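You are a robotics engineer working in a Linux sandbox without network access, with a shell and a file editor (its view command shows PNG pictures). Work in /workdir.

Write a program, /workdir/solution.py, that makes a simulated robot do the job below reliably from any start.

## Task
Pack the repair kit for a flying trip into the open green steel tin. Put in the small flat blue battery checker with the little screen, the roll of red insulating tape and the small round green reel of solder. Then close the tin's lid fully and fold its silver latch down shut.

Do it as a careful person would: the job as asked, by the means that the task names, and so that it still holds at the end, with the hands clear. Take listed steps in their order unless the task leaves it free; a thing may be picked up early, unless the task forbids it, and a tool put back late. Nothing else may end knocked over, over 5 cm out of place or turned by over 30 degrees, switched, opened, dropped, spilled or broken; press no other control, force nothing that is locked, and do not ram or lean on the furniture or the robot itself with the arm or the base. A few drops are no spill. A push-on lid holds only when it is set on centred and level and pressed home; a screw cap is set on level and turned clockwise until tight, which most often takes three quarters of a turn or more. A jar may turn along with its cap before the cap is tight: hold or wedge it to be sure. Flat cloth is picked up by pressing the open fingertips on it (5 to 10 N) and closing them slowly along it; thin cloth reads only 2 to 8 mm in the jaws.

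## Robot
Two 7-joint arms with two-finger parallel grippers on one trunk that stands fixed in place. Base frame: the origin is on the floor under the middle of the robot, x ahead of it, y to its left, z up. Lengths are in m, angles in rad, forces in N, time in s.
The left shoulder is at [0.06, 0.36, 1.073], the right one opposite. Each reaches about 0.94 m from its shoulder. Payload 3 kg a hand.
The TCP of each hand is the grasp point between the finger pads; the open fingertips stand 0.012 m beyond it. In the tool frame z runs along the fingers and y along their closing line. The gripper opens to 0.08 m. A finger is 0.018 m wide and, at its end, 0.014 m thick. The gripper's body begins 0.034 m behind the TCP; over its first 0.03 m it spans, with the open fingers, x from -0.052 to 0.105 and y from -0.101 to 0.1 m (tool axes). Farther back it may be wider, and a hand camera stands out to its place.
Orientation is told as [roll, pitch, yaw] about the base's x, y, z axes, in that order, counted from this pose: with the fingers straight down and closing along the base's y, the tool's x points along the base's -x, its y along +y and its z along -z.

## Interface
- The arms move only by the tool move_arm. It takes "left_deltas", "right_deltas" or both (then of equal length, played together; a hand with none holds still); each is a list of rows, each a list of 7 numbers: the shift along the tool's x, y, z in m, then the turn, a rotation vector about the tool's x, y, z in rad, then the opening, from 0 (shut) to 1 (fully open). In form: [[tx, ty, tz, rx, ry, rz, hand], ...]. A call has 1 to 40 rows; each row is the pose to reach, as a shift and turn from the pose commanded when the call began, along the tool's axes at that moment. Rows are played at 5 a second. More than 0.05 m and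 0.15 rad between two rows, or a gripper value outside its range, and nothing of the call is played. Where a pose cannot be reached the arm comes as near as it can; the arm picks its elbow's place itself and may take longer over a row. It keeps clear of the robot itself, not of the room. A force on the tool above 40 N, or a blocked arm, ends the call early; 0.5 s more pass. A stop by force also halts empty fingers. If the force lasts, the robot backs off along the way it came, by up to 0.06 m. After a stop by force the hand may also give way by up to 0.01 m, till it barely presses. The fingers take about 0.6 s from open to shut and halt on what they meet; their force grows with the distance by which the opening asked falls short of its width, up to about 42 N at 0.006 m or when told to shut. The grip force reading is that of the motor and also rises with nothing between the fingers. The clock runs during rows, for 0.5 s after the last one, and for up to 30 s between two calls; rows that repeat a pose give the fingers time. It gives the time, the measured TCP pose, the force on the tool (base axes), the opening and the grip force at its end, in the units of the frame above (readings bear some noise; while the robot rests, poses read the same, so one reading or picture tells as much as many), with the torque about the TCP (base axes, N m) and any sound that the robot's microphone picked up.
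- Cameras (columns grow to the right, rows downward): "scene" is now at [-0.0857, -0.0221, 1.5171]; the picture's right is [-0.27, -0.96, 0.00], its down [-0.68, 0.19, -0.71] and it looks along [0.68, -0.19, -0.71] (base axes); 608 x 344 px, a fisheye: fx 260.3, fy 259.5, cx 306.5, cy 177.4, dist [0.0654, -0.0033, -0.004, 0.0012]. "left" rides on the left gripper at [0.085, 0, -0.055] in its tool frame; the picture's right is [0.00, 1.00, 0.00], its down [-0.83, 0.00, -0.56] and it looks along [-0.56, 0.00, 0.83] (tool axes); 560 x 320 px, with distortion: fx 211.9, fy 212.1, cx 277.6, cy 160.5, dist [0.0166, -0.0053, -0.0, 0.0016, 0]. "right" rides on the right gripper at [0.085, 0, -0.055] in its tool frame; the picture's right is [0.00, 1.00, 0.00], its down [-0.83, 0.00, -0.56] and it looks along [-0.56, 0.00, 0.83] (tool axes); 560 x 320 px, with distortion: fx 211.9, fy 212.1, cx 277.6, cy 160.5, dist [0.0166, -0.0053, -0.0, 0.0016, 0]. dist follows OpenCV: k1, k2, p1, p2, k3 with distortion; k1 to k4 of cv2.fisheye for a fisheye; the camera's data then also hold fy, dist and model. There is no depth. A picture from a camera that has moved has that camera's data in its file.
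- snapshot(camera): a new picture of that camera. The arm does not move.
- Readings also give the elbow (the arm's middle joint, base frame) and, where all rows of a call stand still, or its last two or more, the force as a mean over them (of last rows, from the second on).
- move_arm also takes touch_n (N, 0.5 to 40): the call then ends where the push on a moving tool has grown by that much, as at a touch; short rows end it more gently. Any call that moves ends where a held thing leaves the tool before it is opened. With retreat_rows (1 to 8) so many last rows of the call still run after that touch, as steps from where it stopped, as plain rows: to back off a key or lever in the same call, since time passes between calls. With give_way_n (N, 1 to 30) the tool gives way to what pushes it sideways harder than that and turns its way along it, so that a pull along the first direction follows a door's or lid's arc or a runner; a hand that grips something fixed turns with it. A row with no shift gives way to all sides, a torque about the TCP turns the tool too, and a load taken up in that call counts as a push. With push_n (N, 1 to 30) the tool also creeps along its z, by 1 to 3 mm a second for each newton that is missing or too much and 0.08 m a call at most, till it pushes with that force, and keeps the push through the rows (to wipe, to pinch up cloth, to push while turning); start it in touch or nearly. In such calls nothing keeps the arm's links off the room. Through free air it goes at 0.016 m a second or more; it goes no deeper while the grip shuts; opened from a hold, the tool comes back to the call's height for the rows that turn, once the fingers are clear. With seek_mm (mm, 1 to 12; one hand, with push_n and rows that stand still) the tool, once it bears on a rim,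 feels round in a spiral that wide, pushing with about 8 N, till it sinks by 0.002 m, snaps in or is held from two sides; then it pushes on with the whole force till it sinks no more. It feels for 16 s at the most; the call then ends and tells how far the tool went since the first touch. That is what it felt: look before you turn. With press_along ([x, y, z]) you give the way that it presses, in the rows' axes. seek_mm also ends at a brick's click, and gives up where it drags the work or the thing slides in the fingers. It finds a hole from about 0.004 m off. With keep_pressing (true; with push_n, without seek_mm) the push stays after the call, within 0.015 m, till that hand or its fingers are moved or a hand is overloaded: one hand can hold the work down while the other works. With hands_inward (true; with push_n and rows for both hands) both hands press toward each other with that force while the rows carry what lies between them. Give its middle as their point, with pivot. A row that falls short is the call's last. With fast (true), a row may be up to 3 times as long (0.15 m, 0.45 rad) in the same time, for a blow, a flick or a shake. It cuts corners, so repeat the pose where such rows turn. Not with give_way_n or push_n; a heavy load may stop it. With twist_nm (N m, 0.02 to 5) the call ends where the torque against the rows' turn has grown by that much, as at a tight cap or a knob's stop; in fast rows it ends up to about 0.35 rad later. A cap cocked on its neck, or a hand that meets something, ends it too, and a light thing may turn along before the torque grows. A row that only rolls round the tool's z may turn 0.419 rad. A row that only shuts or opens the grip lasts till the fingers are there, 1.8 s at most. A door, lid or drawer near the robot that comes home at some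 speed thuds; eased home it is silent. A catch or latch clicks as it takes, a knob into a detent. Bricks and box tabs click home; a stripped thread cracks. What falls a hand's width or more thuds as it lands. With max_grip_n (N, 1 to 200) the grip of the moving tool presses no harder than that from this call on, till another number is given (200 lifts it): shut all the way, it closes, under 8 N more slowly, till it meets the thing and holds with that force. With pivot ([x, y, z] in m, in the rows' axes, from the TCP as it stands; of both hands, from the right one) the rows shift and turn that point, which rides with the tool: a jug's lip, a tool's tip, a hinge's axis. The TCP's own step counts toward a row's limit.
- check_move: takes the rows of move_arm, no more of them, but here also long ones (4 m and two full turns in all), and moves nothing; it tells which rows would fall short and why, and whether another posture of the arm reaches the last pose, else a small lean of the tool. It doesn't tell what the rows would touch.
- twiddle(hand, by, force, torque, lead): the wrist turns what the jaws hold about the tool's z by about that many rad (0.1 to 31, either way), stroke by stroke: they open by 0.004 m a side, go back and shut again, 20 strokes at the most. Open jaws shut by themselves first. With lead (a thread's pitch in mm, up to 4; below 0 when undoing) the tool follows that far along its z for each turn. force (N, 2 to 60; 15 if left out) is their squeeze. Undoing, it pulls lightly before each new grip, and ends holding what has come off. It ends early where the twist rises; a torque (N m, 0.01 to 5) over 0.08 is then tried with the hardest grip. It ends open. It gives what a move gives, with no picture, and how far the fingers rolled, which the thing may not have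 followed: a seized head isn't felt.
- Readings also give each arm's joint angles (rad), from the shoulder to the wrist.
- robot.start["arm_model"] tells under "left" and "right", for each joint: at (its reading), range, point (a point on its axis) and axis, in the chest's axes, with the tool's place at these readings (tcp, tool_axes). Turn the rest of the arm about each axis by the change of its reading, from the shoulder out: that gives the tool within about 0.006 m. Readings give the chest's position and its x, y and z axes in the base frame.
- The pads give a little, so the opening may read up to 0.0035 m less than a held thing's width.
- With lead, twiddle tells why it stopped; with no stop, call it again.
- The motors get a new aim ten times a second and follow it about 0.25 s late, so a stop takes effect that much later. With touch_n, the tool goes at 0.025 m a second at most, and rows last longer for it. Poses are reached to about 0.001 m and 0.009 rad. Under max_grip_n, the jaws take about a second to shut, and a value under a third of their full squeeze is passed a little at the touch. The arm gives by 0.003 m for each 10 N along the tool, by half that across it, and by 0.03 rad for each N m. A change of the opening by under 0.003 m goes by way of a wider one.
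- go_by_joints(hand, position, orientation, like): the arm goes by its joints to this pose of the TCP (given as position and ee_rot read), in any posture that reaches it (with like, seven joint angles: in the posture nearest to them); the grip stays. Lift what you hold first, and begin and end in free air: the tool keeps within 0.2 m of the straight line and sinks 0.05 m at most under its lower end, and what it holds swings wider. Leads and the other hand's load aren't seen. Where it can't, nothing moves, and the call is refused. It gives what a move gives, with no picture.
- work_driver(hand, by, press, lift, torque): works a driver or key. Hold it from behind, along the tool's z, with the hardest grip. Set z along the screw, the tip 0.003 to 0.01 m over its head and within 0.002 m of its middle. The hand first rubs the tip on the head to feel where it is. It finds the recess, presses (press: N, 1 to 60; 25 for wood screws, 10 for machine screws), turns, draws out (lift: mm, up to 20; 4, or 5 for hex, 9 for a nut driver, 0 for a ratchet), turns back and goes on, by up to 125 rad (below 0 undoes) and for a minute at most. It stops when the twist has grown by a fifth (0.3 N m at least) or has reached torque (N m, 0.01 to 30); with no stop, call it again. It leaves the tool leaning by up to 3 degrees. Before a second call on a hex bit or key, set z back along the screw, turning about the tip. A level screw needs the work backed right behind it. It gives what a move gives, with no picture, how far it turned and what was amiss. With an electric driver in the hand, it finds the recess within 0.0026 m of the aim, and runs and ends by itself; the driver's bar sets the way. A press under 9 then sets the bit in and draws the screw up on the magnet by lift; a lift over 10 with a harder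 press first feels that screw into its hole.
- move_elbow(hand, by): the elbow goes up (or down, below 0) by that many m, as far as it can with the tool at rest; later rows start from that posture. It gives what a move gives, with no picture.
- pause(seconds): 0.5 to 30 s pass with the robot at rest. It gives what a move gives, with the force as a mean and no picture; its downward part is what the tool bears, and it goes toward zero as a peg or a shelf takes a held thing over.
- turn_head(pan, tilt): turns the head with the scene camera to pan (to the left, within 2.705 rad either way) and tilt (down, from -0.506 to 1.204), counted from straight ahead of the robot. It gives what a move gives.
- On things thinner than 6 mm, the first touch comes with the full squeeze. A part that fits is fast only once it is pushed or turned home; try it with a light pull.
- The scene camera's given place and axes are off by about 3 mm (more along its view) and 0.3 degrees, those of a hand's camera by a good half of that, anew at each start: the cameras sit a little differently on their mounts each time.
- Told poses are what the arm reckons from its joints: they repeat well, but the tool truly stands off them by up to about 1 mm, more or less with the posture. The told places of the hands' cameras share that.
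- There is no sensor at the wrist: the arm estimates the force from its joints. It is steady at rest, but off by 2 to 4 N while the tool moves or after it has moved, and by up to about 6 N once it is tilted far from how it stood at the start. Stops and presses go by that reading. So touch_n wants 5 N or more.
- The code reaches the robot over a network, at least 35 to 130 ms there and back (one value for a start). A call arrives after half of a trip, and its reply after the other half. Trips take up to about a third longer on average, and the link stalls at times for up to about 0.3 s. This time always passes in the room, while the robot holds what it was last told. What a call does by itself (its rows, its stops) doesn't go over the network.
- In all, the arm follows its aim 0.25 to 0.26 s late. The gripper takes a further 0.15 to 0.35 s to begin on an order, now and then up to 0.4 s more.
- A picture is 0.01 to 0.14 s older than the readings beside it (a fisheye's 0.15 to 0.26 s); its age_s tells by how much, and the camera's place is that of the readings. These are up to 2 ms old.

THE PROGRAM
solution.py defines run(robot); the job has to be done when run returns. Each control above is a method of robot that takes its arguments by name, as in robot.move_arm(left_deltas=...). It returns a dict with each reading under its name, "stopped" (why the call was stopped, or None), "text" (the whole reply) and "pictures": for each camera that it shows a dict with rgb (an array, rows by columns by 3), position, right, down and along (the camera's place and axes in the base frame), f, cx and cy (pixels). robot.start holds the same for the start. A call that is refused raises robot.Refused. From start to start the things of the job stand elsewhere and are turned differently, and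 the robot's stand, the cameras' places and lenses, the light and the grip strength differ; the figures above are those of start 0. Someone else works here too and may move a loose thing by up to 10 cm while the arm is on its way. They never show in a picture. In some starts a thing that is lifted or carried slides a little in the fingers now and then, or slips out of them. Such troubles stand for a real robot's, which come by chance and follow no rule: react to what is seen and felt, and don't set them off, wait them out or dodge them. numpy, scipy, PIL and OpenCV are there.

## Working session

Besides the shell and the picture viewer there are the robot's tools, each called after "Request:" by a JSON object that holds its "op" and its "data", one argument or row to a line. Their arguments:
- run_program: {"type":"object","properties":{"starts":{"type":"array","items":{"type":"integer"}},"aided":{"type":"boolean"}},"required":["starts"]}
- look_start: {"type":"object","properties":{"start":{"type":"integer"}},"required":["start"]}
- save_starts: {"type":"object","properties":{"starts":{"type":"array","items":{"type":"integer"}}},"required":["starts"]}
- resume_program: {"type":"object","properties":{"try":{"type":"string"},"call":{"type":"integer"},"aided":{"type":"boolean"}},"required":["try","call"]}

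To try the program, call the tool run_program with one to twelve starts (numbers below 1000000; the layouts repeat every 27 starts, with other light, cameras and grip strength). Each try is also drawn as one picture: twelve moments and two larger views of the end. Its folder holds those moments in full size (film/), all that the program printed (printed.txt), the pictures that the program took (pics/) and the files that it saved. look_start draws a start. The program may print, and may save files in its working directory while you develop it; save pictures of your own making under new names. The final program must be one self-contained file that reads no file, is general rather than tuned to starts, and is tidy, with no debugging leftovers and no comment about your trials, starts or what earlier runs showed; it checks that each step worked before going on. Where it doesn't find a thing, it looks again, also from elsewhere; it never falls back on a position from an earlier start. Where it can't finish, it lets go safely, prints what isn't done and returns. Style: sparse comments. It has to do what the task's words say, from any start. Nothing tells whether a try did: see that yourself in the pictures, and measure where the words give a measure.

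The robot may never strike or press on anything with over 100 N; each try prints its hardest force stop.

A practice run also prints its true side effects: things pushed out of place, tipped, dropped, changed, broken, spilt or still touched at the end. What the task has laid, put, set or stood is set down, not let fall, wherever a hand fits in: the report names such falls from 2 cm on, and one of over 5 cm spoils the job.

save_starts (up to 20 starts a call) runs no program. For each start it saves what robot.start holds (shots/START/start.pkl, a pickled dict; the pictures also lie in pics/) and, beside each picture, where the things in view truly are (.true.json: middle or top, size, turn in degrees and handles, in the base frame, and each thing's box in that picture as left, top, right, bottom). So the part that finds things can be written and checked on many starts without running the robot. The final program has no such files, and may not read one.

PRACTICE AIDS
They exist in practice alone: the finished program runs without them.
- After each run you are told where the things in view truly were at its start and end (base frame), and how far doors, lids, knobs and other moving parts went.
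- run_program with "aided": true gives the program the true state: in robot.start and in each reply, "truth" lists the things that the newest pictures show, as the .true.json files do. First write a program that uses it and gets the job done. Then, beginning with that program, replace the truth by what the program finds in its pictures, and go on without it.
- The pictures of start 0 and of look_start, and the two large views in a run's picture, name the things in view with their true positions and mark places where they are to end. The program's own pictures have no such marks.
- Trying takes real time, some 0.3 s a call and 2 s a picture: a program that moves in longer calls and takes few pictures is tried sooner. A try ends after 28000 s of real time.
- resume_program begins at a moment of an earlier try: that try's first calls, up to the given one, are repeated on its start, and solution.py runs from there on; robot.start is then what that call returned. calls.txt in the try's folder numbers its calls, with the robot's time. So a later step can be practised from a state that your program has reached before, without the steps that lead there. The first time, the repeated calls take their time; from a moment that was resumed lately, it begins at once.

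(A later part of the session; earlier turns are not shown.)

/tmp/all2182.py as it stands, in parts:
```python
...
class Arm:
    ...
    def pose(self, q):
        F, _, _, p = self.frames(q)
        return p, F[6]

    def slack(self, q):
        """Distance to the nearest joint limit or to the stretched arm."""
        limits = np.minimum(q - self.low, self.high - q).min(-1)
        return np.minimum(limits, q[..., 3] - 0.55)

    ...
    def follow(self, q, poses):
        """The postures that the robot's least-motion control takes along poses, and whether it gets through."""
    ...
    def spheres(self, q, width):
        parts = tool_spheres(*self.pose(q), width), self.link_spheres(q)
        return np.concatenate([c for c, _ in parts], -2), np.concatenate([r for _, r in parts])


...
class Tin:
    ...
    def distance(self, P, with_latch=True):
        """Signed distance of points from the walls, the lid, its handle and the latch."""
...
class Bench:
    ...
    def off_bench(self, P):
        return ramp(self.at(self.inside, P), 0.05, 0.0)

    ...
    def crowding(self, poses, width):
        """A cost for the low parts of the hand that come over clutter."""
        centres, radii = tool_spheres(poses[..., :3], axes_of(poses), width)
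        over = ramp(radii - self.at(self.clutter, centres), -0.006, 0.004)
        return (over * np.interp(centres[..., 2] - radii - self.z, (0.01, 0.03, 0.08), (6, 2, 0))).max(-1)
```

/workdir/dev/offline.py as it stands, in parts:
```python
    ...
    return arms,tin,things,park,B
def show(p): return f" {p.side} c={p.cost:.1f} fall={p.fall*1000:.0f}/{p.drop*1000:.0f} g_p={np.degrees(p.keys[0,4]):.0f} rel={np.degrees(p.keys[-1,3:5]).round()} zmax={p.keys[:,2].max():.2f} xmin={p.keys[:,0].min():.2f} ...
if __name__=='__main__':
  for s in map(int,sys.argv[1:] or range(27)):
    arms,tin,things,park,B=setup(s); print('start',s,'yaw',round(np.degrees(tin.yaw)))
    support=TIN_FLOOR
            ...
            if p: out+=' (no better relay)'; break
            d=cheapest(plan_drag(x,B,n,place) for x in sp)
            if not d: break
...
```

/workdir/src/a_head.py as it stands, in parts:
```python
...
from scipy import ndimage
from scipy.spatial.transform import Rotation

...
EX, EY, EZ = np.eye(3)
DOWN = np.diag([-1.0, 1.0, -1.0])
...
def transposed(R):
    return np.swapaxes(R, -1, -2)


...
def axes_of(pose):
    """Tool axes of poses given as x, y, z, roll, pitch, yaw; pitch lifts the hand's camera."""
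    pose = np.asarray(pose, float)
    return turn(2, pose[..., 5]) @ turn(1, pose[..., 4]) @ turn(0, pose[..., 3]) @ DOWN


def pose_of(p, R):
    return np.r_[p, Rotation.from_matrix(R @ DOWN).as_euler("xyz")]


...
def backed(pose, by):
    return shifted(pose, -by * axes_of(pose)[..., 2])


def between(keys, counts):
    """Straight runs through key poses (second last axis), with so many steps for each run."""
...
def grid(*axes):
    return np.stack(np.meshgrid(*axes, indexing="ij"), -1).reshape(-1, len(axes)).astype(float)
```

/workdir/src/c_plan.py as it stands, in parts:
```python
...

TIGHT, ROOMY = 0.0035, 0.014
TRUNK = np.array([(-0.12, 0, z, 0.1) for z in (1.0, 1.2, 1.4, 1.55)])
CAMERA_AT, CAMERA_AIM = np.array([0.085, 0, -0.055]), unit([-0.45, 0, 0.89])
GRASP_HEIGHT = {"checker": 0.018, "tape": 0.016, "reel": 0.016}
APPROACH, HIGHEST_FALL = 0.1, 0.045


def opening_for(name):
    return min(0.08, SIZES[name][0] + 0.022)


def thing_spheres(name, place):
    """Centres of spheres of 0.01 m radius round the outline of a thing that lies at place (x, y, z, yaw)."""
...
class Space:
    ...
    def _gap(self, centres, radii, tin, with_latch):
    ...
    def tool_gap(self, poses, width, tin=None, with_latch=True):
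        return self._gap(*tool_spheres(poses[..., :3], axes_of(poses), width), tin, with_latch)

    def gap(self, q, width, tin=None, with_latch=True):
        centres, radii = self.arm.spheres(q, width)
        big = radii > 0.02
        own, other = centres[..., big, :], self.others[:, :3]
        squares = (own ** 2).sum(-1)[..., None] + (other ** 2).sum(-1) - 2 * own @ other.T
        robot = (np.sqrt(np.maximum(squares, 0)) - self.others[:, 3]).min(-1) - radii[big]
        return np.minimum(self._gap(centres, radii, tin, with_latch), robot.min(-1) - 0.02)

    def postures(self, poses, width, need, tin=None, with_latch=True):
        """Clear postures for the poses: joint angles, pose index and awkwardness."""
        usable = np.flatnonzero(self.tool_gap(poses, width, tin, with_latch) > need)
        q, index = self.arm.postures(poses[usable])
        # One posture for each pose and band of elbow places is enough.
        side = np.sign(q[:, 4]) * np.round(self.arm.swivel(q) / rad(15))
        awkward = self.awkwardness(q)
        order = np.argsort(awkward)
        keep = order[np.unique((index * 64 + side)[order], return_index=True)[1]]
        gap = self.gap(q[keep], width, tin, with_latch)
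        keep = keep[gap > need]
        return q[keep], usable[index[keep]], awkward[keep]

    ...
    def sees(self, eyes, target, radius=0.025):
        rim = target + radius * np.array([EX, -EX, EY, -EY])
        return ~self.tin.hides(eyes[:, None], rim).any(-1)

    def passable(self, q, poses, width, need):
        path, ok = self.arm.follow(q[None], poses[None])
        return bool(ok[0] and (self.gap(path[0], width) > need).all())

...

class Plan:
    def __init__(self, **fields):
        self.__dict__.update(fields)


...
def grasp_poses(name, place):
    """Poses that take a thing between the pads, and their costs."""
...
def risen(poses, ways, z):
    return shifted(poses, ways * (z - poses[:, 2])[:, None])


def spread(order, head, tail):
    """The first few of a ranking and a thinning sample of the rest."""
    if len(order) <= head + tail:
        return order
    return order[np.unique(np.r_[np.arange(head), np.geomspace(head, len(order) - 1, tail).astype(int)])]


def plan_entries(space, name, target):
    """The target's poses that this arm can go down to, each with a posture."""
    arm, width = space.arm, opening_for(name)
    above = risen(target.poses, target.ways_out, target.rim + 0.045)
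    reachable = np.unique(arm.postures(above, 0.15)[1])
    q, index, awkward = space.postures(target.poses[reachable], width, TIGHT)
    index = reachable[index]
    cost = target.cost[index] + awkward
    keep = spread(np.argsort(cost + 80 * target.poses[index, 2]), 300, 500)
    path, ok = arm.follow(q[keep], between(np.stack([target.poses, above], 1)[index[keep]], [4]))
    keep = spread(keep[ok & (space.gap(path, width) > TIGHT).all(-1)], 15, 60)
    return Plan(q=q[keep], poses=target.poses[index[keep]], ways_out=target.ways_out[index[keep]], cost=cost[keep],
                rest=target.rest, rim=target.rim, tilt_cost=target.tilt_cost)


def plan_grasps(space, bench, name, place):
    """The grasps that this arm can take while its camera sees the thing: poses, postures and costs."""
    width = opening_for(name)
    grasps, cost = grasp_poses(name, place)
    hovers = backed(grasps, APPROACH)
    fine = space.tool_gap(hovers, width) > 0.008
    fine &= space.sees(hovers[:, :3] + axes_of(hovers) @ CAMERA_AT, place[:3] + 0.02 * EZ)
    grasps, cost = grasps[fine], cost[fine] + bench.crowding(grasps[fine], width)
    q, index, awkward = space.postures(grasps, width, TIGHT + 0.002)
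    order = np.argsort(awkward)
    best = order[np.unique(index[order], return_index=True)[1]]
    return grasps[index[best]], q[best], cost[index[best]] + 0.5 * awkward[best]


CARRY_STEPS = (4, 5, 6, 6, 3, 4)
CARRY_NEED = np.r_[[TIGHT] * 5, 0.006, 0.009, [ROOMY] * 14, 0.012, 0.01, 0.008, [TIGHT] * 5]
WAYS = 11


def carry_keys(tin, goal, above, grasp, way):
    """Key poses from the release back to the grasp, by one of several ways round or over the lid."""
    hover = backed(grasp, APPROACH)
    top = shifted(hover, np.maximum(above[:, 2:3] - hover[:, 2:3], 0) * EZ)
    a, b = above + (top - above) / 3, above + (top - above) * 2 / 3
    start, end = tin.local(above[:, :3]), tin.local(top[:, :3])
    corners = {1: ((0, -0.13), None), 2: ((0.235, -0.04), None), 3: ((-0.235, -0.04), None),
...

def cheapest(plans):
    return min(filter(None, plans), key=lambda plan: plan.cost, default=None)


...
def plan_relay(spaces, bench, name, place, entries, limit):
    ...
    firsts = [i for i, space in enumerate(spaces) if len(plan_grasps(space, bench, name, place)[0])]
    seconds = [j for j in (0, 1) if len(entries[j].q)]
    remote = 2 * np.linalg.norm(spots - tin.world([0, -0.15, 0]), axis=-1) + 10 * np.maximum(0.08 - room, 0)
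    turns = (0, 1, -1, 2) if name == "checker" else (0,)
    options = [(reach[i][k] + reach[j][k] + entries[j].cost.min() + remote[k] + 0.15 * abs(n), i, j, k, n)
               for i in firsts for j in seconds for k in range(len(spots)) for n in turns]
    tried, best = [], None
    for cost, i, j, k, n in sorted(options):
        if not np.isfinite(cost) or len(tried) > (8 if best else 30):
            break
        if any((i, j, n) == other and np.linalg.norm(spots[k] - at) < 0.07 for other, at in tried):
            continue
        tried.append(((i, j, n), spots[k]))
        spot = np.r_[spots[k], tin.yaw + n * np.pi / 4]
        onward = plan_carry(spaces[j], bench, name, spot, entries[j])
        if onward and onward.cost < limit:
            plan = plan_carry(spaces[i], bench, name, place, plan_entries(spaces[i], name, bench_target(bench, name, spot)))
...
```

```bash
cd /workdir; python3 - <<'E'
p='src/a_head.py'; s=open(p).read()
s=s.replace("from scipy.spatial","from scipy.sparse.csgraph import dijkstra\nfrom scipy.spatial")
s=s.replace('''    return np.r_[p, Rotation.from_matrix(R @ DOWN).as_euler("xyz")]''','''    return np.concatenate([p, Rotation.from_matrix(R @ DOWN).as_euler("xyz")], -1)''')
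open(p,'w').write(s)

p='src/c_plan.py'; s=open(p).read()
s=s.replace("TIGHT, ROOMY = 0.0035, 0.014","TIGHT = 0.0035")
a=s.index("    def gap(self, q"); b=s.index("    def postures(self")
s=s[:a]+'''    def gap(self, q, width, tin=None, with_latch=True, load=None):
        centres, radii = self.arm.spheres(q, width)
        big = radii > 0.02
        own, other = centres[..., big, :], self.others[:, :3]
        squares = (own ** 2).sum(-1)[..., None] + (other ** 2).sum(-1) - 2 * own @ other.T
        robot = (np.sqrt(np.maximum(squares, 0)) - self.others[:, 3]).min(-1) - radii[big]
        gap = np.minimum(self._gap(centres, radii, tin, with_latch), robot.min(-1) - 0.02)
        if load is not None:
            p, R = self.arm.pose(q)
            gap = np.minimum(gap, self.tin.distance(p[..., None, :] + load @ transposed(R)).min(-1) - 0.01)
        return gap

'''+s[b:]
a=s.index("    def passable"); b=s.index("class Plan")
s=s[:a]+'''    def passable(self, q, keys, width, need, load=None):
        path, ok = self.arm.follow(q[None], between(np.array(keys), [4] * (len(keys) - 1))[None])
        return bool(ok[0] and (self.gap(path[0, 1:], width, load=load) > need).all())

    def route(self, start, goal, width, load=None, bench=None):
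        """The cost and the postures of a way through free air, over the bench where that can be; or None."""
        arm, floor, rng = self.arm, self.tin.origin[2], np.random.default_rng(0)
        ends, roomy = np.array([start, goal]), 0.035 if load is None else 0.022
        end_gaps, end_places = np.minimum(self.gap(ends, width, load=load), roomy), arm.pose(ends)[0]
        reach, lowest = np.hypot(*end_places[:, :2].T).max() + 0.06, min(end_places[:, 2].min(), floor + 0.16) - 0.01

        def clear(q, spare=0.0):
            away = np.abs(q[:, None] - ends).max(-1)
            need = np.minimum((end_gaps - 0.003 + 0.03 * away).min(-1), roomy) + spare
            p, R = arm.pose(q)
            tame = (np.hypot(p[:, 0], p[:, 1]) < reach) & (p[:, 2] > lowest) & (R[:, 2, 2] < -0.35)
            return tame & (self.gap(q, width, load=load) > need)

        def joined(a, b):
            return clear(np.linspace(a, b, int(np.abs(b - a).max() / 0.03) + 3)[1:-1]).all()

        def cost(a, b):
            p = arm.pose(np.linspace(a, b, 5))[0]
            dear = 1 + 2 * np.maximum(p[..., 2] - floor - 0.2, 0) + (6 * bench.off_bench(p) if bench else 0)
            length = np.linalg.norm(np.diff(p, axis=0), axis=-1).sum(0)
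            return 0.08 + length * dear.mean(0) + 0.1 * np.linalg.norm((b - a) * JOINT_WEIGHTS, axis=-1)

        if joined(start, goal) and not (bench and bench.off_bench(arm.pose(np.linspace(*ends, 5))[0]).any()):
            return cost(start, goal), [goal]
        share = np.clip(rng.uniform(-0.3, 1.3, (700, 1)), 0, 1)
        q = start + share * (goal - start) + rng.normal(size=(700, 7)) * rng.uniform(0, 0.35, (700, 1))
        poses = pose_of(*arm.pose(q))
        poses[:, :3] = end_places[0] + share * (end_places[1] - end_places[0]) + rng.uniform(0, 0.28, (700, 1)) * EZ
        poses[:, :2] += rng.normal(size=(700, 2)) * rng.uniform(0, 0.15, (700, 1))
        poses[:, 3:5] *= rng.uniform(0.3, 1, (700, 1))
        q = arm.follow(q, poses[:, None])[0][:, 0]
        q = q[arm.slack(q) > 0.08]
        nodes = np.vstack([ends, q[clear(q, 0.003)][:300]])
        apart = np.linalg.norm((nodes[:, None] - nodes) * JOINT_WEIGHTS, axis=-1)
        near = (apart.argsort(1).argsort(1) < 12) | (rng.uniform(size=apart.shape) < 0.01)
        near[:2] = True
        i, j = np.nonzero(np.triu(near | near.T, 1))
        fine = clear((nodes[i] + nodes[j]) / 2)
        graph = np.zeros(apart.shape)
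        graph[i[fine], j[fine]] = cost(nodes[i[fine]], nodes[j[fine]])
        proven = set()
        for _ in range(150):
            total, before = dijkstra(graph, directed=False, indices=1, return_predecessors=True)
            if not np.isfinite(total[0]):
                break
            chain = [0]
            while chain[-1] != 1:
                chain.append(before[chain[-1]])
            for edge in {tuple(sorted(pair)) for pair in zip(chain, chain[1:])} - proven:
                if not joined(*nodes[list(edge)]):
                    graph[edge] = 0
                    break
                proven.add(edge)
            else:
                return total[0], list(nodes[chain[1:]])
        return None


'''+s[b:]
s=s.replace("APPROACH, HIGHEST_FALL = 0.1, 0.045\n","APPROACH, HIGHEST_FALL = 0.1, 0.044\nJOINT_WEIGHTS = np.array([1, 1.5, 1, 1.2, 0.6, 0.6, 0.3])\n")
a=s.index("def plan_entries"); b=s.index("def cheapest")
s=s[:a]+'''def plan_entries(space, name, target):
    """The target's poses that this arm can go down to, each with a posture."""
    arm, width = space.arm, opening_for(name)
    above = risen(target.poses, target.ways_out, target.rim + 0.045)
    reachable = np.unique(arm.postures(above, 0.15)[1])
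    q, index, awkward = space.postures(target.poses[reachable], width, TIGHT)
    index = reachable[index]
    cost = target.cost[index] + awkward
    keep = spread(np.argsort(cost + 80 * target.poses[index, 2]), 300, 500)
    path, ok = arm.follow(q[keep], between(np.stack([target.poses, above], 1)[index[keep]], [4]))
    keep = spread(keep[ok & (space.gap(path, width) > TIGHT).all(-1)], 30, 120)
    return Plan(q=q[keep], poses=target.poses[index[keep]], ways_out=target.ways_out[index[keep]], cost=cost[keep],
                rest=target.rest, rim=target.rim, tilt_cost=target.tilt_cost)


def plan_grasps(space, bench, name, place):
    """The grasps that this arm can take while its camera sees the thing, with the postures that hover before them."""
    width = opening_for(name)
    poses, cost = grasp_poses(name, place)
    hovers = backed(poses, APPROACH)
    fine = space.tool_gap(hovers, width) > 0.008
    fine &= space.sees(hovers[:, :3] + axes_of(hovers) @ CAMERA_AT, place[:3] + 0.02 * EZ)
    poses, cost = poses[fine], cost[fine] + bench.crowding(poses[fine], width)
    q, index, awkward = space.postures(poses, width, TIGHT + 0.002)
    keep = spread(np.argsort(cost[index] + awkward), 150, 350)
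    poses, cost = poses[index[keep]], cost[index[keep]] + awkward[keep]
    path, ok = space.arm.follow(q[keep], between(np.stack([poses, backed(poses, APPROACH)], 1), [3]))
    ok &= (space.gap(path, width) > [TIGHT, TIGHT, TIGHT, 0.008]).all(-1)
    return poses[ok], path[ok, -1], cost[ok]


def plan_carry(space, bench, name, place, entries):
    """The cheapest way for this arm to take a thing to one of the entries, or None."""
    arm, tin, width = space.arm, space.tin, opening_for(name)
    grasps, hovers, grasp_cost = plan_grasps(space, bench, name, place) if len(entries.q) else ([], [], [])
    if not len(grasps):
        return None
    # The closing jaws turn the thing square to them.
    load = np.array([thing_spheres(name, np.r_[place[:3], yaw + np.pi / 2]) for yaw in grasps[:, 5]])
    load = (load - grasps[:, None, :3]) @ axes_of(grasps)
    r, g = grid(np.arange(len(entries.q)), np.arange(len(grasps))).astype(int).T
    held = entries.poses[r, None, :3] + load[g] @ transposed(axes_of(entries.poses))[r]
    drop, fall = held[..., 2].min(-1) - 0.01 - entries.rest, held[..., 2].mean(-1) - 0.01 - entries.rest
    cost = entries.cost[r] + grasp_cost[g] + entries.tilt_cost * np.abs(grasps[g, 4] - entries.poses[r, 4])
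    cost += 30 * fall + 150 * np.maximum(fall - 0.031, 0) + 25 * drop
    rank = cost + 0.4 * np.linalg.norm((hovers[g] - entries.q[r]) * JOINT_WEIGHTS, axis=-1)
    fine = np.flatnonzero((drop > 0) & (fall < HIGHEST_FALL))
    fine = fine[tin.distance(held[fine]).min(-1) > 0.01 + TIGHT]
    fine = spread(fine[np.argsort(rank[fine])], 100, 300)
    r, g, drop, fall, cost = (v[fine] for v in (r, g, drop, fall, cost))

    goals = entries.poses[r]
    above = risen(goals, entries.ways_out[r], entries.rim + goals[:, 2] - drop - entries.rest + 0.03)
    path, ok = arm.follow(entries.q[r], between(np.stack([goals, above], 1), [5]))
    ok &= (space.gap(path, width, load=load[g, None]) > np.r_[[TIGHT] * 5, 0.007]).all(-1)
    best, tried = None, []
    for k in np.flatnonzero(ok):
        ends = np.array([hovers[g[k]], path[k, -1]])
        if any(np.abs((ends - other) * JOINT_WEIGHTS).max() < 0.3 for other in tried):
            continue
        tried.append(ends)
        way = space.route(*ends, width, load[g[k]], bench)
        if way:
            best = cheapest([best, Plan(side=arm.side, cost=cost[k] + 1.5 * way[0], start=ends[0], grasp=grasps[g[k]],
                                        load=load[g[k]], way=way[1], above=above[k], goal=goals[k], fall=fall[k],
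                                        drop=drop[k], spot=None)])
        if len(tried) >= (3 if best else 8):
            break
    return best


'''+s[b:]
s=s.replace("len(tried) > (8 if best else 30)","len(tried) > (3 if best else 12)")
open(p,'w').write(s)
p='dev/offline.py'; s=open(p).read()
a=s.index("def show"); b=s.index("if __name__")
s=s[:a]+'''def show(p):
    P=arms[p.side].pose(between(np.array([p.start]+p.way),[8]*len(p.way)))[0]
    return f" {p.side} c={p.cost:.1f} fall={p.fall*1000:.0f}/{p.drop*1000:.0f} g_p={np.degrees(p.grasp[4]):.0f} rel={np.degrees(p.goal[3:5]).round()} hops={len(p.way)} zmax={P[:,2].max():.2f} xmin={P[:,0].min():.2f}"
'''+s[b:]
s=s.replace("            d=cheapest(","            if attempt: break\n            d=cheapest(")
open(p,'w').write(s)
E
export OMP_NUM_THREADS=1; timeout 250 python3 dev/offline.py 2 3 8 16 17 > /tmp/o1 2>&1 & OMP_NUM_THREADS=1 timeout 250 python3 dev/offline.py 19 20 22 23 24 > /tmp/o2 2>&1; wait; cat /tmp/o1 /tmp/o2
```

```text
start 2 yaw 11
   checker  left c=5.0 fall=29/28 g_p=0 rel=[0. 3.] hops=2 zmax=1.30 xmin=0.63 4.8s
   tape     right c=2.2 fall=12/12 g_p=0 rel=[0. 0.] hops=2 zmax=1.09 xmin=0.56 6.0s
   reel     right c=1.2 fall=3/1 g_p=0 rel=[ 0. -9.] hops=2 zmax=1.09 xmin=0.59 4.0s
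start 3 yaw 1
   checker  left c=5.9 fall=20/5 g_p=-20 rel=[0. 6.] hops=4 zmax=1.28 xmin=0.69 2.4s
   tape     left c=1.7 fall=16/16 g_p=0 rel=[0. 0.] hops=2 zmax=1.09 xmin=0.61 3.3s
   reel     left c=1.0 fall=3/3 g_p=0 rel=[0. 0.] hops=2 zmax=1.09 xmin=0.72 3.0s
start 8 yaw -34
   checker  left c=5.1 fall=29/13 g_p=-20 rel=[-8.  3.] hops=2 zmax=1.31 xmin=0.71 4.4s
   tape     right c=1.9 fall=16/16 g_p=0 rel=[0. 0.] hops=2 zmax=1.09 xmin=0.73 2.7s
   reel     right c=0.9 fall=3/3 g_p=0 rel=[0. 0.] hops=2 zmax=1.08 xmin=0.73 3.6s
start 16 yaw -164
   checker  left c=4.4 fall=30/30 g_p=0 rel=[0. 0.] hops=1 zmax=1.08 xmin=0.64 3.2s
   tape     right c=2.9 fall=16/16 g_p=0 rel=[0. 0.] hops=3 zmax=1.30 xmin=0.66 2.5s
   reel     right c=3.4 fall=8/0 g_p=38 rel=[0. 6.] hops=4 zmax=1.28 xmin=0.68 2.7s
start 17 yaw 87
   checker  none -> relay  left c=8.6 fall=2/2 g_p=-20 rel=[ -0. -20.] hops=1 zmax=1.08 xmin=0.66 [0.75 0.31 0.9  0.73] 6.5s
   checker  left c=7.9 fall=42/14 g_p=38 rel=[  0. -18.] hops=2 zmax=1.14 xmin=0.67 7.1s
   tape     none -> relay  right c=3.7 fall=2/2 g_p=0 rel=[0. 0.] hops=1 zmax=1.08 xmin=0.67 [ 0.67 -0.13  0.9   1.52] 5.3s
   tape     left c=3.4 fall=28/22 g_p=0 rel=[  0. -18.] hops=2 zmax=1.11 xmin=0.67 6.3s
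   reel     left c=2.9 fall=7/7 g_p=-20 rel=[  0. -18.] hops=2 zmax=1.14 xmin=0.67 2.8s
start 19 yaw 25
   checker  right c=6.2 fall=23/10 g_p=30 rel=[0. 9.] hops=4 zmax=1.29 xmin=0.57 5.9s
   tape     right c=2.3 fall=12/12 g_p=0 rel=[0. 0.] hops=2 zmax=1.08 xmin=0.64 4.1s
   reel     right c=1.2 fall=3/1 g_p=0 rel=[ 0. -9.] hops=2 zmax=1.09 xmin=0.64 4.4s
start 20 yaw 128
   checker  none -> drag left 0.2 [ 0.  0. 60.] [ 0.69  0.39  0.9  -3.09] 8.8s
   checker  none 18.0s
   tape     left c=6.5 fall=33/32 g_p=-20 rel=[  4. -21.] hops=5 zmax=1.27 xmin=0.61 1.6s
   reel     none -> drag right 0.2 [  0.   0. 150.] [ 0.69 -0.36  0.9  -0.47] 2.1s
   reel     none 3.2s
start 22 yaw 13
   checker  right c=5.7 fall=21/8 g_p=-20 rel=[0. 3.] hops=3 zmax=1.30 xmin=0.62 2.6s
   tape     right c=1.9 fall=16/15 g_p=0 rel=[ 0. -3.] hops=2 zmax=1.09 xmin=0.62 2.7s
   reel     right c=1.3 fall=3/3 g_p=0 rel=[0. 0.] hops=2 zmax=1.08 xmin=0.59 2.9s
start 23 yaw 12
   checker  left c=5.1 fall=29/26 g_p=0 rel=[-4.  3.] hops=3 zmax=1.32 xmin=0.67 2.8s
   tape     right c=1.8 fall=12/12 g_p=0 rel=[0. 0.] hops=2 zmax=1.09 xmin=0.72 3.2s
   reel     right c=1.2 fall=3/2 g_p=0 rel=[ 0. -6.] hops=1 zmax=1.08 xmin=0.72 1.8s
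start 24 yaw 155
   checker  left c=3.5 fall=26/15 g_p=-20 rel=[0. 0.] hops=2 zmax=1.11 xmin=0.71 2.3s
   tape     left c=4.2 fall=16/11 g_p=-20 rel=[ 0. -6.] hops=3 zmax=1.37 xmin=0.62 2.2s
   reel     none -> relay  right c=3.0 fall=2/2 g_p=-20 rel=[  0. -20.] hops=3 zmax=1.29 xmin=0.63 [0.63 0.23 0.9  2.71] 7.8s
   reel     left c=1.4 fall=3/1 g_p=0 rel=[ 0. -9.] hops=2 zmax=1.10 xmin=0.63 8.7s
```

```bash
cd /workdir && ls -la . dev src && wc -l src/* && cat src/a_head.py src/b_arm.py
```

```text
.:
total 40
drwxr-xr-x  8 agent agent 4096 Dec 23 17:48 .
drwxr-xr-x 22 root  root  4096 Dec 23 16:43 ..
drwxr-xr-x  2 agent agent 4096 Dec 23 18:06 dev
drwxr-xr-x  2 agent agent 4096 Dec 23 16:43 pics
drwxr-xr-x 12 agent agent 4096 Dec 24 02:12 runs
drwxr-xr-x 42 agent agent 4096 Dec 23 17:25 shots
-rw-r--r--  1 agent agent   21 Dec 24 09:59 solution.py
drwxr-xr-x  2 agent agent 4096 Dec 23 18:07 src
drwxr-xr-x  3 agent agent 4096 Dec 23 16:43 start0

dev:
total 44
drwxr-xr-x 2 agent agent 4096 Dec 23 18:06 .
drwxr-xr-x 8 agent agent 4096 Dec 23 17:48 ..
-rw-r--r-- 1 agent agent 2922 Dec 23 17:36 base.py
-rwxr-xr-x 1 agent agent   58 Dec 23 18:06 build.sh
-rw-r--r-- 1 agent agent 2055 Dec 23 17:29 cam.py
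-rw-r--r-- 1 agent agent  544 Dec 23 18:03 crop_things.py
-rw-r--r-- 1 agent agent  361 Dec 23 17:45 kin0.py
-rw-r--r-- 1 agent agent 2197 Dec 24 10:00 offline.py
-rw-r--r-- 1 agent agent 1547 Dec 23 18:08 see_test.py
-rw-r--r-- 1 agent agent  828 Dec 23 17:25 sheet.py
-rw-r--r-- 1 agent agent  731 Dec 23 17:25 tab.py

src:
total 68
drwxr-xr-x 2 agent agent  4096 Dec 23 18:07 .
drwxr-xr-x 8 agent agent  4096 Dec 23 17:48 ..
-rw-r--r-- 1 agent agent  2623 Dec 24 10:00 a_head.py
-rw-r--r-- 1 agent agent 10089 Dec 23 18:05 b_arm.py
-rw-r--r-- 1 agent agent 24231 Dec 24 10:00 c_plan.py
-rw-r--r-- 1 agent agent 19531 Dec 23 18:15 d_see.py
   93 src/a_head.py
  199 src/b_arm.py
  455 src/c_plan.py
  389 src/d_see.py
 1136 total
"""Pack the battery checker, the tape and the solder into the tin, close its lid and fold the latch."""
import itertools

import cv2
import numpy as np
from scipy import ndimage
from scipy.sparse.csgraph import dijkstra
from scipy.spatial.transform import Rotation

HANDS = ("left", "right")
EX, EY, EZ = np.eye(3)
DOWN = np.diag([-1.0, 1.0, -1.0])
rad = np.radians

# Tin frame: origin under its middle, x along the hinge, +y towards the hinge, z up.
TIN_X, TIN_Y, TIN_H, WALL, TIN_FLOOR = 0.110, 0.065, 0.135, 0.002, 0.004
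HINGE = np.array([0.0, 0.066, 0.137])
LID_OPEN, LATCH_OPEN = rad(98), rad(100)
LATCH_HINGE, LATCH_WIDTH = 0.132, 0.032
BENCH_GUESS = 0.9

# Width across the jaws, length, height.
SIZES = {"checker": (0.062, 0.088, 0.027), "tape": (0.062, 0.062, 0.019), "reel": (0.048, 0.048, 0.022)}


class Trouble(Exception):
    """A step did not go as planned."""


def unit(v):
    v = np.asarray(v, float)
    return v / np.linalg.norm(v, axis=-1, keepdims=True)


def wrap(a):
    return (a + np.pi) % (2 * np.pi) - np.pi


def turn(axis, angle):
    """Rotation matrices about the x, y or z axis (0, 1, 2)."""
    angle = np.asarray(angle, float)
    i, j = (axis + 1) % 3, (axis + 2) % 3
    R = np.zeros(angle.shape + (3, 3))
    R[..., axis, axis] = 1
    R[..., i, i] = R[..., j, j] = np.cos(angle)
    R[..., j, i] = np.sin(angle)
    R[..., i, j] = -R[..., j, i]
    return R


def apply(R, v):
    return (R @ np.asarray(v, float)[..., None])[..., 0]


def transposed(R):
    return np.swapaxes(R, -1, -2)


def rotvec(R):
    return Rotation.from_matrix(R.reshape(-1, 3, 3)).as_rotvec().reshape(R.shape[:-1])


def axes_of(pose):
    """Tool axes of poses given as x, y, z, roll, pitch, yaw; pitch lifts the hand's camera."""
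    pose = np.asarray(pose, float)
    return turn(2, pose[..., 5]) @ turn(1, pose[..., 4]) @ turn(0, pose[..., 3]) @ DOWN


def pose_of(p, R):
    return np.concatenate([p, Rotation.from_matrix(R @ DOWN).as_euler("xyz")], -1)


def shifted(pose, by):
    out = np.array(pose, float)
    out[..., :3] += by
    return out


def backed(pose, by):
    return shifted(pose, -by * axes_of(pose)[..., 2])


def between(keys, counts):
    """Straight runs through key poses (second last axis), with so many steps for each run."""
    runs = [keys[..., :1, :]]
    for i, n in enumerate(counts):
        a, b = keys[..., i:i + 1, :], keys[..., i + 1:i + 2, :]
        runs.append(a + (b - a) * np.arange(1, n + 1)[:, None] / n)
    return np.concatenate(runs, -2)


def grid(*axes):
    return np.stack(np.meshgrid(*axes, indexing="ij"), -1).reshape(-1, len(axes)).astype(float)


# ---------------------------------------------------------------- arm model

def hand_spheres():
    body = [(x, y, z, 0.014) for x, y, z in grid((-0.017, 0.017), np.linspace(-0.087, 0.087, 9), (-0.048, -0.095))]
    body += [(0, y, -0.068, 0.03) for y in np.linspace(-0.07, 0.07, 5)]
    body += [(0, y, -0.125, 0.028) for y in (-0.07, 0.07)]
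    block = [(-0.039, y, z, 0.014) for y, z in grid((-0.008, 0.008), (-0.058, -0.073))]
    stalk = [(x, 0, -0.1055 + 0.4 * x, 0.0052) for x in np.arange(0.032, 0.08, 0.004)]
    camera = [(0.094, 0, -0.067, 0.022)]
    wrist = [(x, y, -0.123, 0.015) for x, y in ((0.03, 0), (-0.03, 0), (0.02, 0.022), (0.02, -0.022),
                                                 (-0.02, 0.022), (-0.02, -0.022))]
    wrist += [(0, 0, z, 0.045) for z in (-0.15, -0.18, -0.21, -0.245)]
    return np.array(body + block + stalk + camera + wrist)


HAND_SPHERES = hand_spheres()
FINGER_SPHERES = np.array([(0, 0.007, 0.003, 0.009), (0, 0.011, -0.010, 0.010), (0, 0.015, -0.025, 0.012)])
# Along the forearm from the wrist's middle, towards the robot's middle, radius.
FOREARM_SPHERES = np.array([(0, 0, 0.05), (0, 0.045, 0.052), (0, 0.085, 0.052), (-0.06, 0.088, 0.036),
                            (-0.10, 0.08, 0.034), (-0.14, 0.068, 0.036), (-0.18, 0.04, 0.046),
                            (-0.22, 0.01, 0.056), (-0.27, 0, 0.057), (-0.32, 0, 0.058)])


def tool_spheres(p, R, width):
    """Centres and radii of spheres that cover the gripper at these poses."""
    fingers = FINGER_SPHERES + [0, width / 2, 0, 0]
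    local = np.vstack([fingers, fingers * [1, -1, 1, 1], HAND_SPHERES])
    return p[..., None, :] + local[:, :3] @ transposed(R), local[:, 3]


class Arm:
    """Kinematics of one arm; every method takes whole batches of postures."""
    UPPER, FORE, HAND = np.array([0.0825, 0, 0.316]), np.array([-0.0825, 0, 0.384]), np.array([-0.088, 0, 0.207])

    def __init__(self, side, start):
        model = start["arm_model"][side]
        self.side = side
        self.shoulder = np.array(start["chest position"]) + model["point"][0]
        self.inward = -np.sign(self.shoulder[1])
        self.sign = np.where(np.arange(7) % 2 == 0, np.sign(model["axis"][0][2]), 1.0)
        self.low, self.high = np.array(model["range"]).T

    def frames(self, q):
        q = q * self.sign
        F = [turn(2, q[..., 0])]
        for i in range(1, 7):
            F.append(F[-1] @ turn(2 - i % 2, q[..., i]))
        elbow = self.shoulder + F[2] @ self.UPPER
        wrist = elbow + F[3] @ self.FORE
        return F, elbow, wrist, wrist + F[5] @ self.HAND

    def pose(self, q):
        F, _, _, p = self.frames(q)
        return p, F[6]

    def slack(self, q):
        """Distance to the nearest joint limit or to the stretched arm."""
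        limits = np.minimum(q - self.low, self.high - q).min(-1)
        return np.minimum(limits, q[..., 3] - 0.55)

    def swivel(self, q):
        """Angle of the elbow from its highest place."""
        F, _, wrist, _ = self.frames(q)
        level = unit(np.cross(EZ, wrist - self.shoulder))
        return np.arccos(np.clip((F[3][..., 1] * level).sum(-1), -1, 1))

    def postures(self, poses, step=0.08):
        """Joint angles that reach the poses, and the index of the pose for each."""
        p, R = poses[:, :3], axes_of(poses)
        rolls = np.arange(self.low[6] + 0.1, self.high[6] - 0.09, step) * self.sign[6]
        index, q7 = np.repeat(np.arange(len(p)), len(rolls)), np.tile(rolls, len(p))
        R6 = R[index] @ turn(2, -q7)
        reach = apply(transposed(R6), p[index] - R6 @ self.HAND - self.shoulder)
        a, b = np.linalg.norm(self.UPPER), np.linalg.norm(self.FORE)
        bend = ((reach ** 2).sum(-1) - a * a - b * b) / (2 * a * b)
        q4 = np.arccos(np.clip(bend, -1, 1)) + np.arccos(self.UPPER @ self.FORE / (a * b))
        seen = turn(1, -q4) @ self.UPPER + self.FORE
        side = -reach[:, 1] / seen[:, 0]
        ok = (np.abs(bend) < 1) & (np.abs(side) < 1)
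        index, q7, q4, R6, reach, seen, side = (v[ok] for v in (index, q7, q4, R6, reach, seen, side))
        found = []
        for q5, flip in itertools.product((np.arcsin(side), wrap(np.pi - np.arcsin(side))), (1, -1)):
            q6 = wrap(np.arctan2(seen[:, 0] * np.cos(q5), seen[:, 2]) - np.arctan2(reach[:, 0], reach[:, 2]))
            R3 = R6 @ turn(1, -q6) @ turn(2, -q5) @ turn(1, -q4)
            q1 = np.arctan2(flip * R3[:, 1, 2], flip * R3[:, 0, 2])
            q2 = flip * np.arccos(np.clip(R3[:, 2, 2], -1, 1))
            q3 = np.arctan2(flip * R3[:, 2, 1], -flip * R3[:, 2, 0])
            found.append(np.stack([q1, q2, q3, q4, q5, q6, q7], -1) * self.sign)
        q, index = np.concatenate(found), np.tile(index, 4)
        ok = (self.slack(q) > 0.1) & (np.abs(q[:, 0]) < 2.0) & (self.swivel(q) < rad(100))
        return q[ok], index[ok]

    def follow(self, q, poses):
        """The postures that the robot's least-motion control takes along poses, and whether it gets through."""
        q, P, R = np.array(q, float), poses[..., :3], axes_of(poses)
        path, ok = [], np.ones(len(q), bool)
        for t in range(P.shape[1]):
            before = q
            for _ in range(3):
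                F, elbow, wrist, p = self.frames(q)
                axes = np.stack([F[i][..., 2 - i % 2] for i in range(7)], 1) * self.sign[:, None]
                points = np.stack([np.broadcast_to(self.shoulder, p.shape)] * 3 + [elbow, wrist, wrist, p], 1)
                J = np.concatenate([np.cross(axes, p[:, None] - points), axes], -1)
                D = R[:, t] @ transposed(F[6])
                miss = np.concatenate([P[:, t] - p, (D - transposed(D))[:, (2, 0, 1), (1, 2, 0)] / 2], -1)
                step = apply(J, np.linalg.solve(transposed(J) @ J + 1e-5 * np.eye(6), miss[..., None])[..., 0])
                q = q + np.clip(step, -0.5, 0.5)
            ok &= (np.abs(miss).max(-1) < 0.003) & (np.abs(q - before).max(-1) < 0.8) & (self.slack(q) > 0.06)
            path.append(q)
        return np.stack(path, 1), ok

    def link_spheres(self, q):
        F, elbow, wrist, _ = self.frames(q)
        along, across = F[4][..., None, :, 2], F[4][..., None, :, 1] * self.inward
        fore = wrist[..., None, :] + FOREARM_SPHERES[:, :1] * along + FOREARM_SPHERES[:, 1:2] * across
        hinge = F[3][..., 1]
        rest = np.stack([wrist - 0.044 * F[5][..., 0], elbow - 0.06 * hinge, elbow + 0.06 * hinge,
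                         self.shoulder + 0.2 * F[2][..., 2], self.shoulder + 0.1 * F[2][..., 2]], -2)
        return np.concatenate([fore, rest], -2), np.r_[FOREARM_SPHERES[:, 2], 0.05, 0.065, 0.065, 0.06, 0.06]

    def spheres(self, q, width):
        parts = tool_spheres(*self.pose(q), width), self.link_spheres(q)
        return np.concatenate([c for c, _ in parts], -2), np.concatenate([r for _, r in parts])


# ---------------------------------------------------------------- the tin

def box_distance(P, middle, half):
    d = np.abs(P - np.float32(middle)) - np.float32(half)
    outside = np.maximum(d, 0)
    return np.sqrt((outside * outside).sum(-1)) + np.minimum(d.max(-1), 0)


class Tin:
    """Place of the tin, with the angles of its lid and latch."""

    def __init__(self, x, y, z, yaw, lid=LID_OPEN, latch=LATCH_OPEN):
        self.origin, self.yaw, self.lid, self.latch = np.array([x, y, z]), yaw, lid, latch
        self.axes = turn(2, yaw)

    def hinged(self, lid, latch):
        return Tin(*self.origin, self.yaw, lid, latch)

    def world(self, P):
        return self.origin + np.asarray(P, float) @ self.axes.T

    def local(self, P):
        return (P - self.origin) @ self.axes

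    def lid_frame(self):
        """Origin and axes in the tin's frame: -y runs from the hinge to the free edge, z out of the top."""
        return HINGE, turn(0, -self.lid)

    def latch_frame(self):
        """Origin and axes in the tin's frame: -y runs to the latch's tip, z out of its face."""
        origin, axes = self.lid_frame()
        return origin + axes @ [0, -LATCH_HINGE, 0.001], turn(0, np.pi / 2 - self.lid - self.latch)

    def on_lid(self, P):
        origin, axes = self.lid_frame()
        return self.world(origin + np.asarray(P, float) @ axes.T)

    def on_latch(self, P):
        origin, axes = self.latch_frame()
        return self.world(origin + np.asarray(P, float) @ axes.T)

    def hides(self, eye, P):
        """Whether a wall or the lid stands between the eye and the points."""
        eye, P = self.local(eye), self.local(P)
        origin, axes = self.lid_frame()
        box, lid = ((0, 0, TIN_H / 2), (TIN_X, TIN_Y, TIN_H / 2)), ((0, -0.066, 0), (TIN_X, 0.07, 1))
        plates = [(eye, P, k, side * box[1][k], *box) for k in (0, 1) for side in (-1, 1)]
        plates.append(((eye - origin) @ axes, (P - origin) @ axes, 2, 0, *lid))
        hidden = False
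        for a, b, k, level, middle, half in plates:
            t = ((level - a[..., k]) / (b[..., k] - a[..., k] + 1e-12))[..., None]
            within = np.abs(a + t * (b - a) - middle) < np.add(half, 0.003)
            hidden = hidden | (within & (t > 0) & (t < 1)).all(-1)
        return hidden

    def holds(self, P):
        return bool((np.abs(self.local(P)[:2]) < (TIN_X, TIN_Y)).all())

    def distance(self, P, with_latch=True):
        """Signed distance of points from the walls, the lid, its handle and the latch."""
        P = self.local(P).astype(np.float32)
        outline = box_distance(P[..., :2], 0, (TIN_X - WALL / 2, TIN_Y - WALL / 2))
        d = np.hypot(outline, np.maximum(P[..., 2] - TIN_H + WALL / 2, 0)) - WALL / 2
        origin, axes = self.lid_frame()
        L = (P - np.float32(origin)) @ np.float32(axes)
        d = np.minimum(d, box_distance(L, (0, -0.066, 0.001), (0.111, 0.067, 0.002)))
        d = np.minimum(d, box_distance(L, (0, -0.1, 0.016), (0.048, 0.004, 0.015)))
        if with_latch:
            origin, axes = self.latch_frame()
            L = (P - np.float32(origin)) @ np.float32(axes)
            d = np.minimum(d, box_distance(L, (0, -0.027, 0.007), (0.016, 0.028, 0.007)))
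        return d
```

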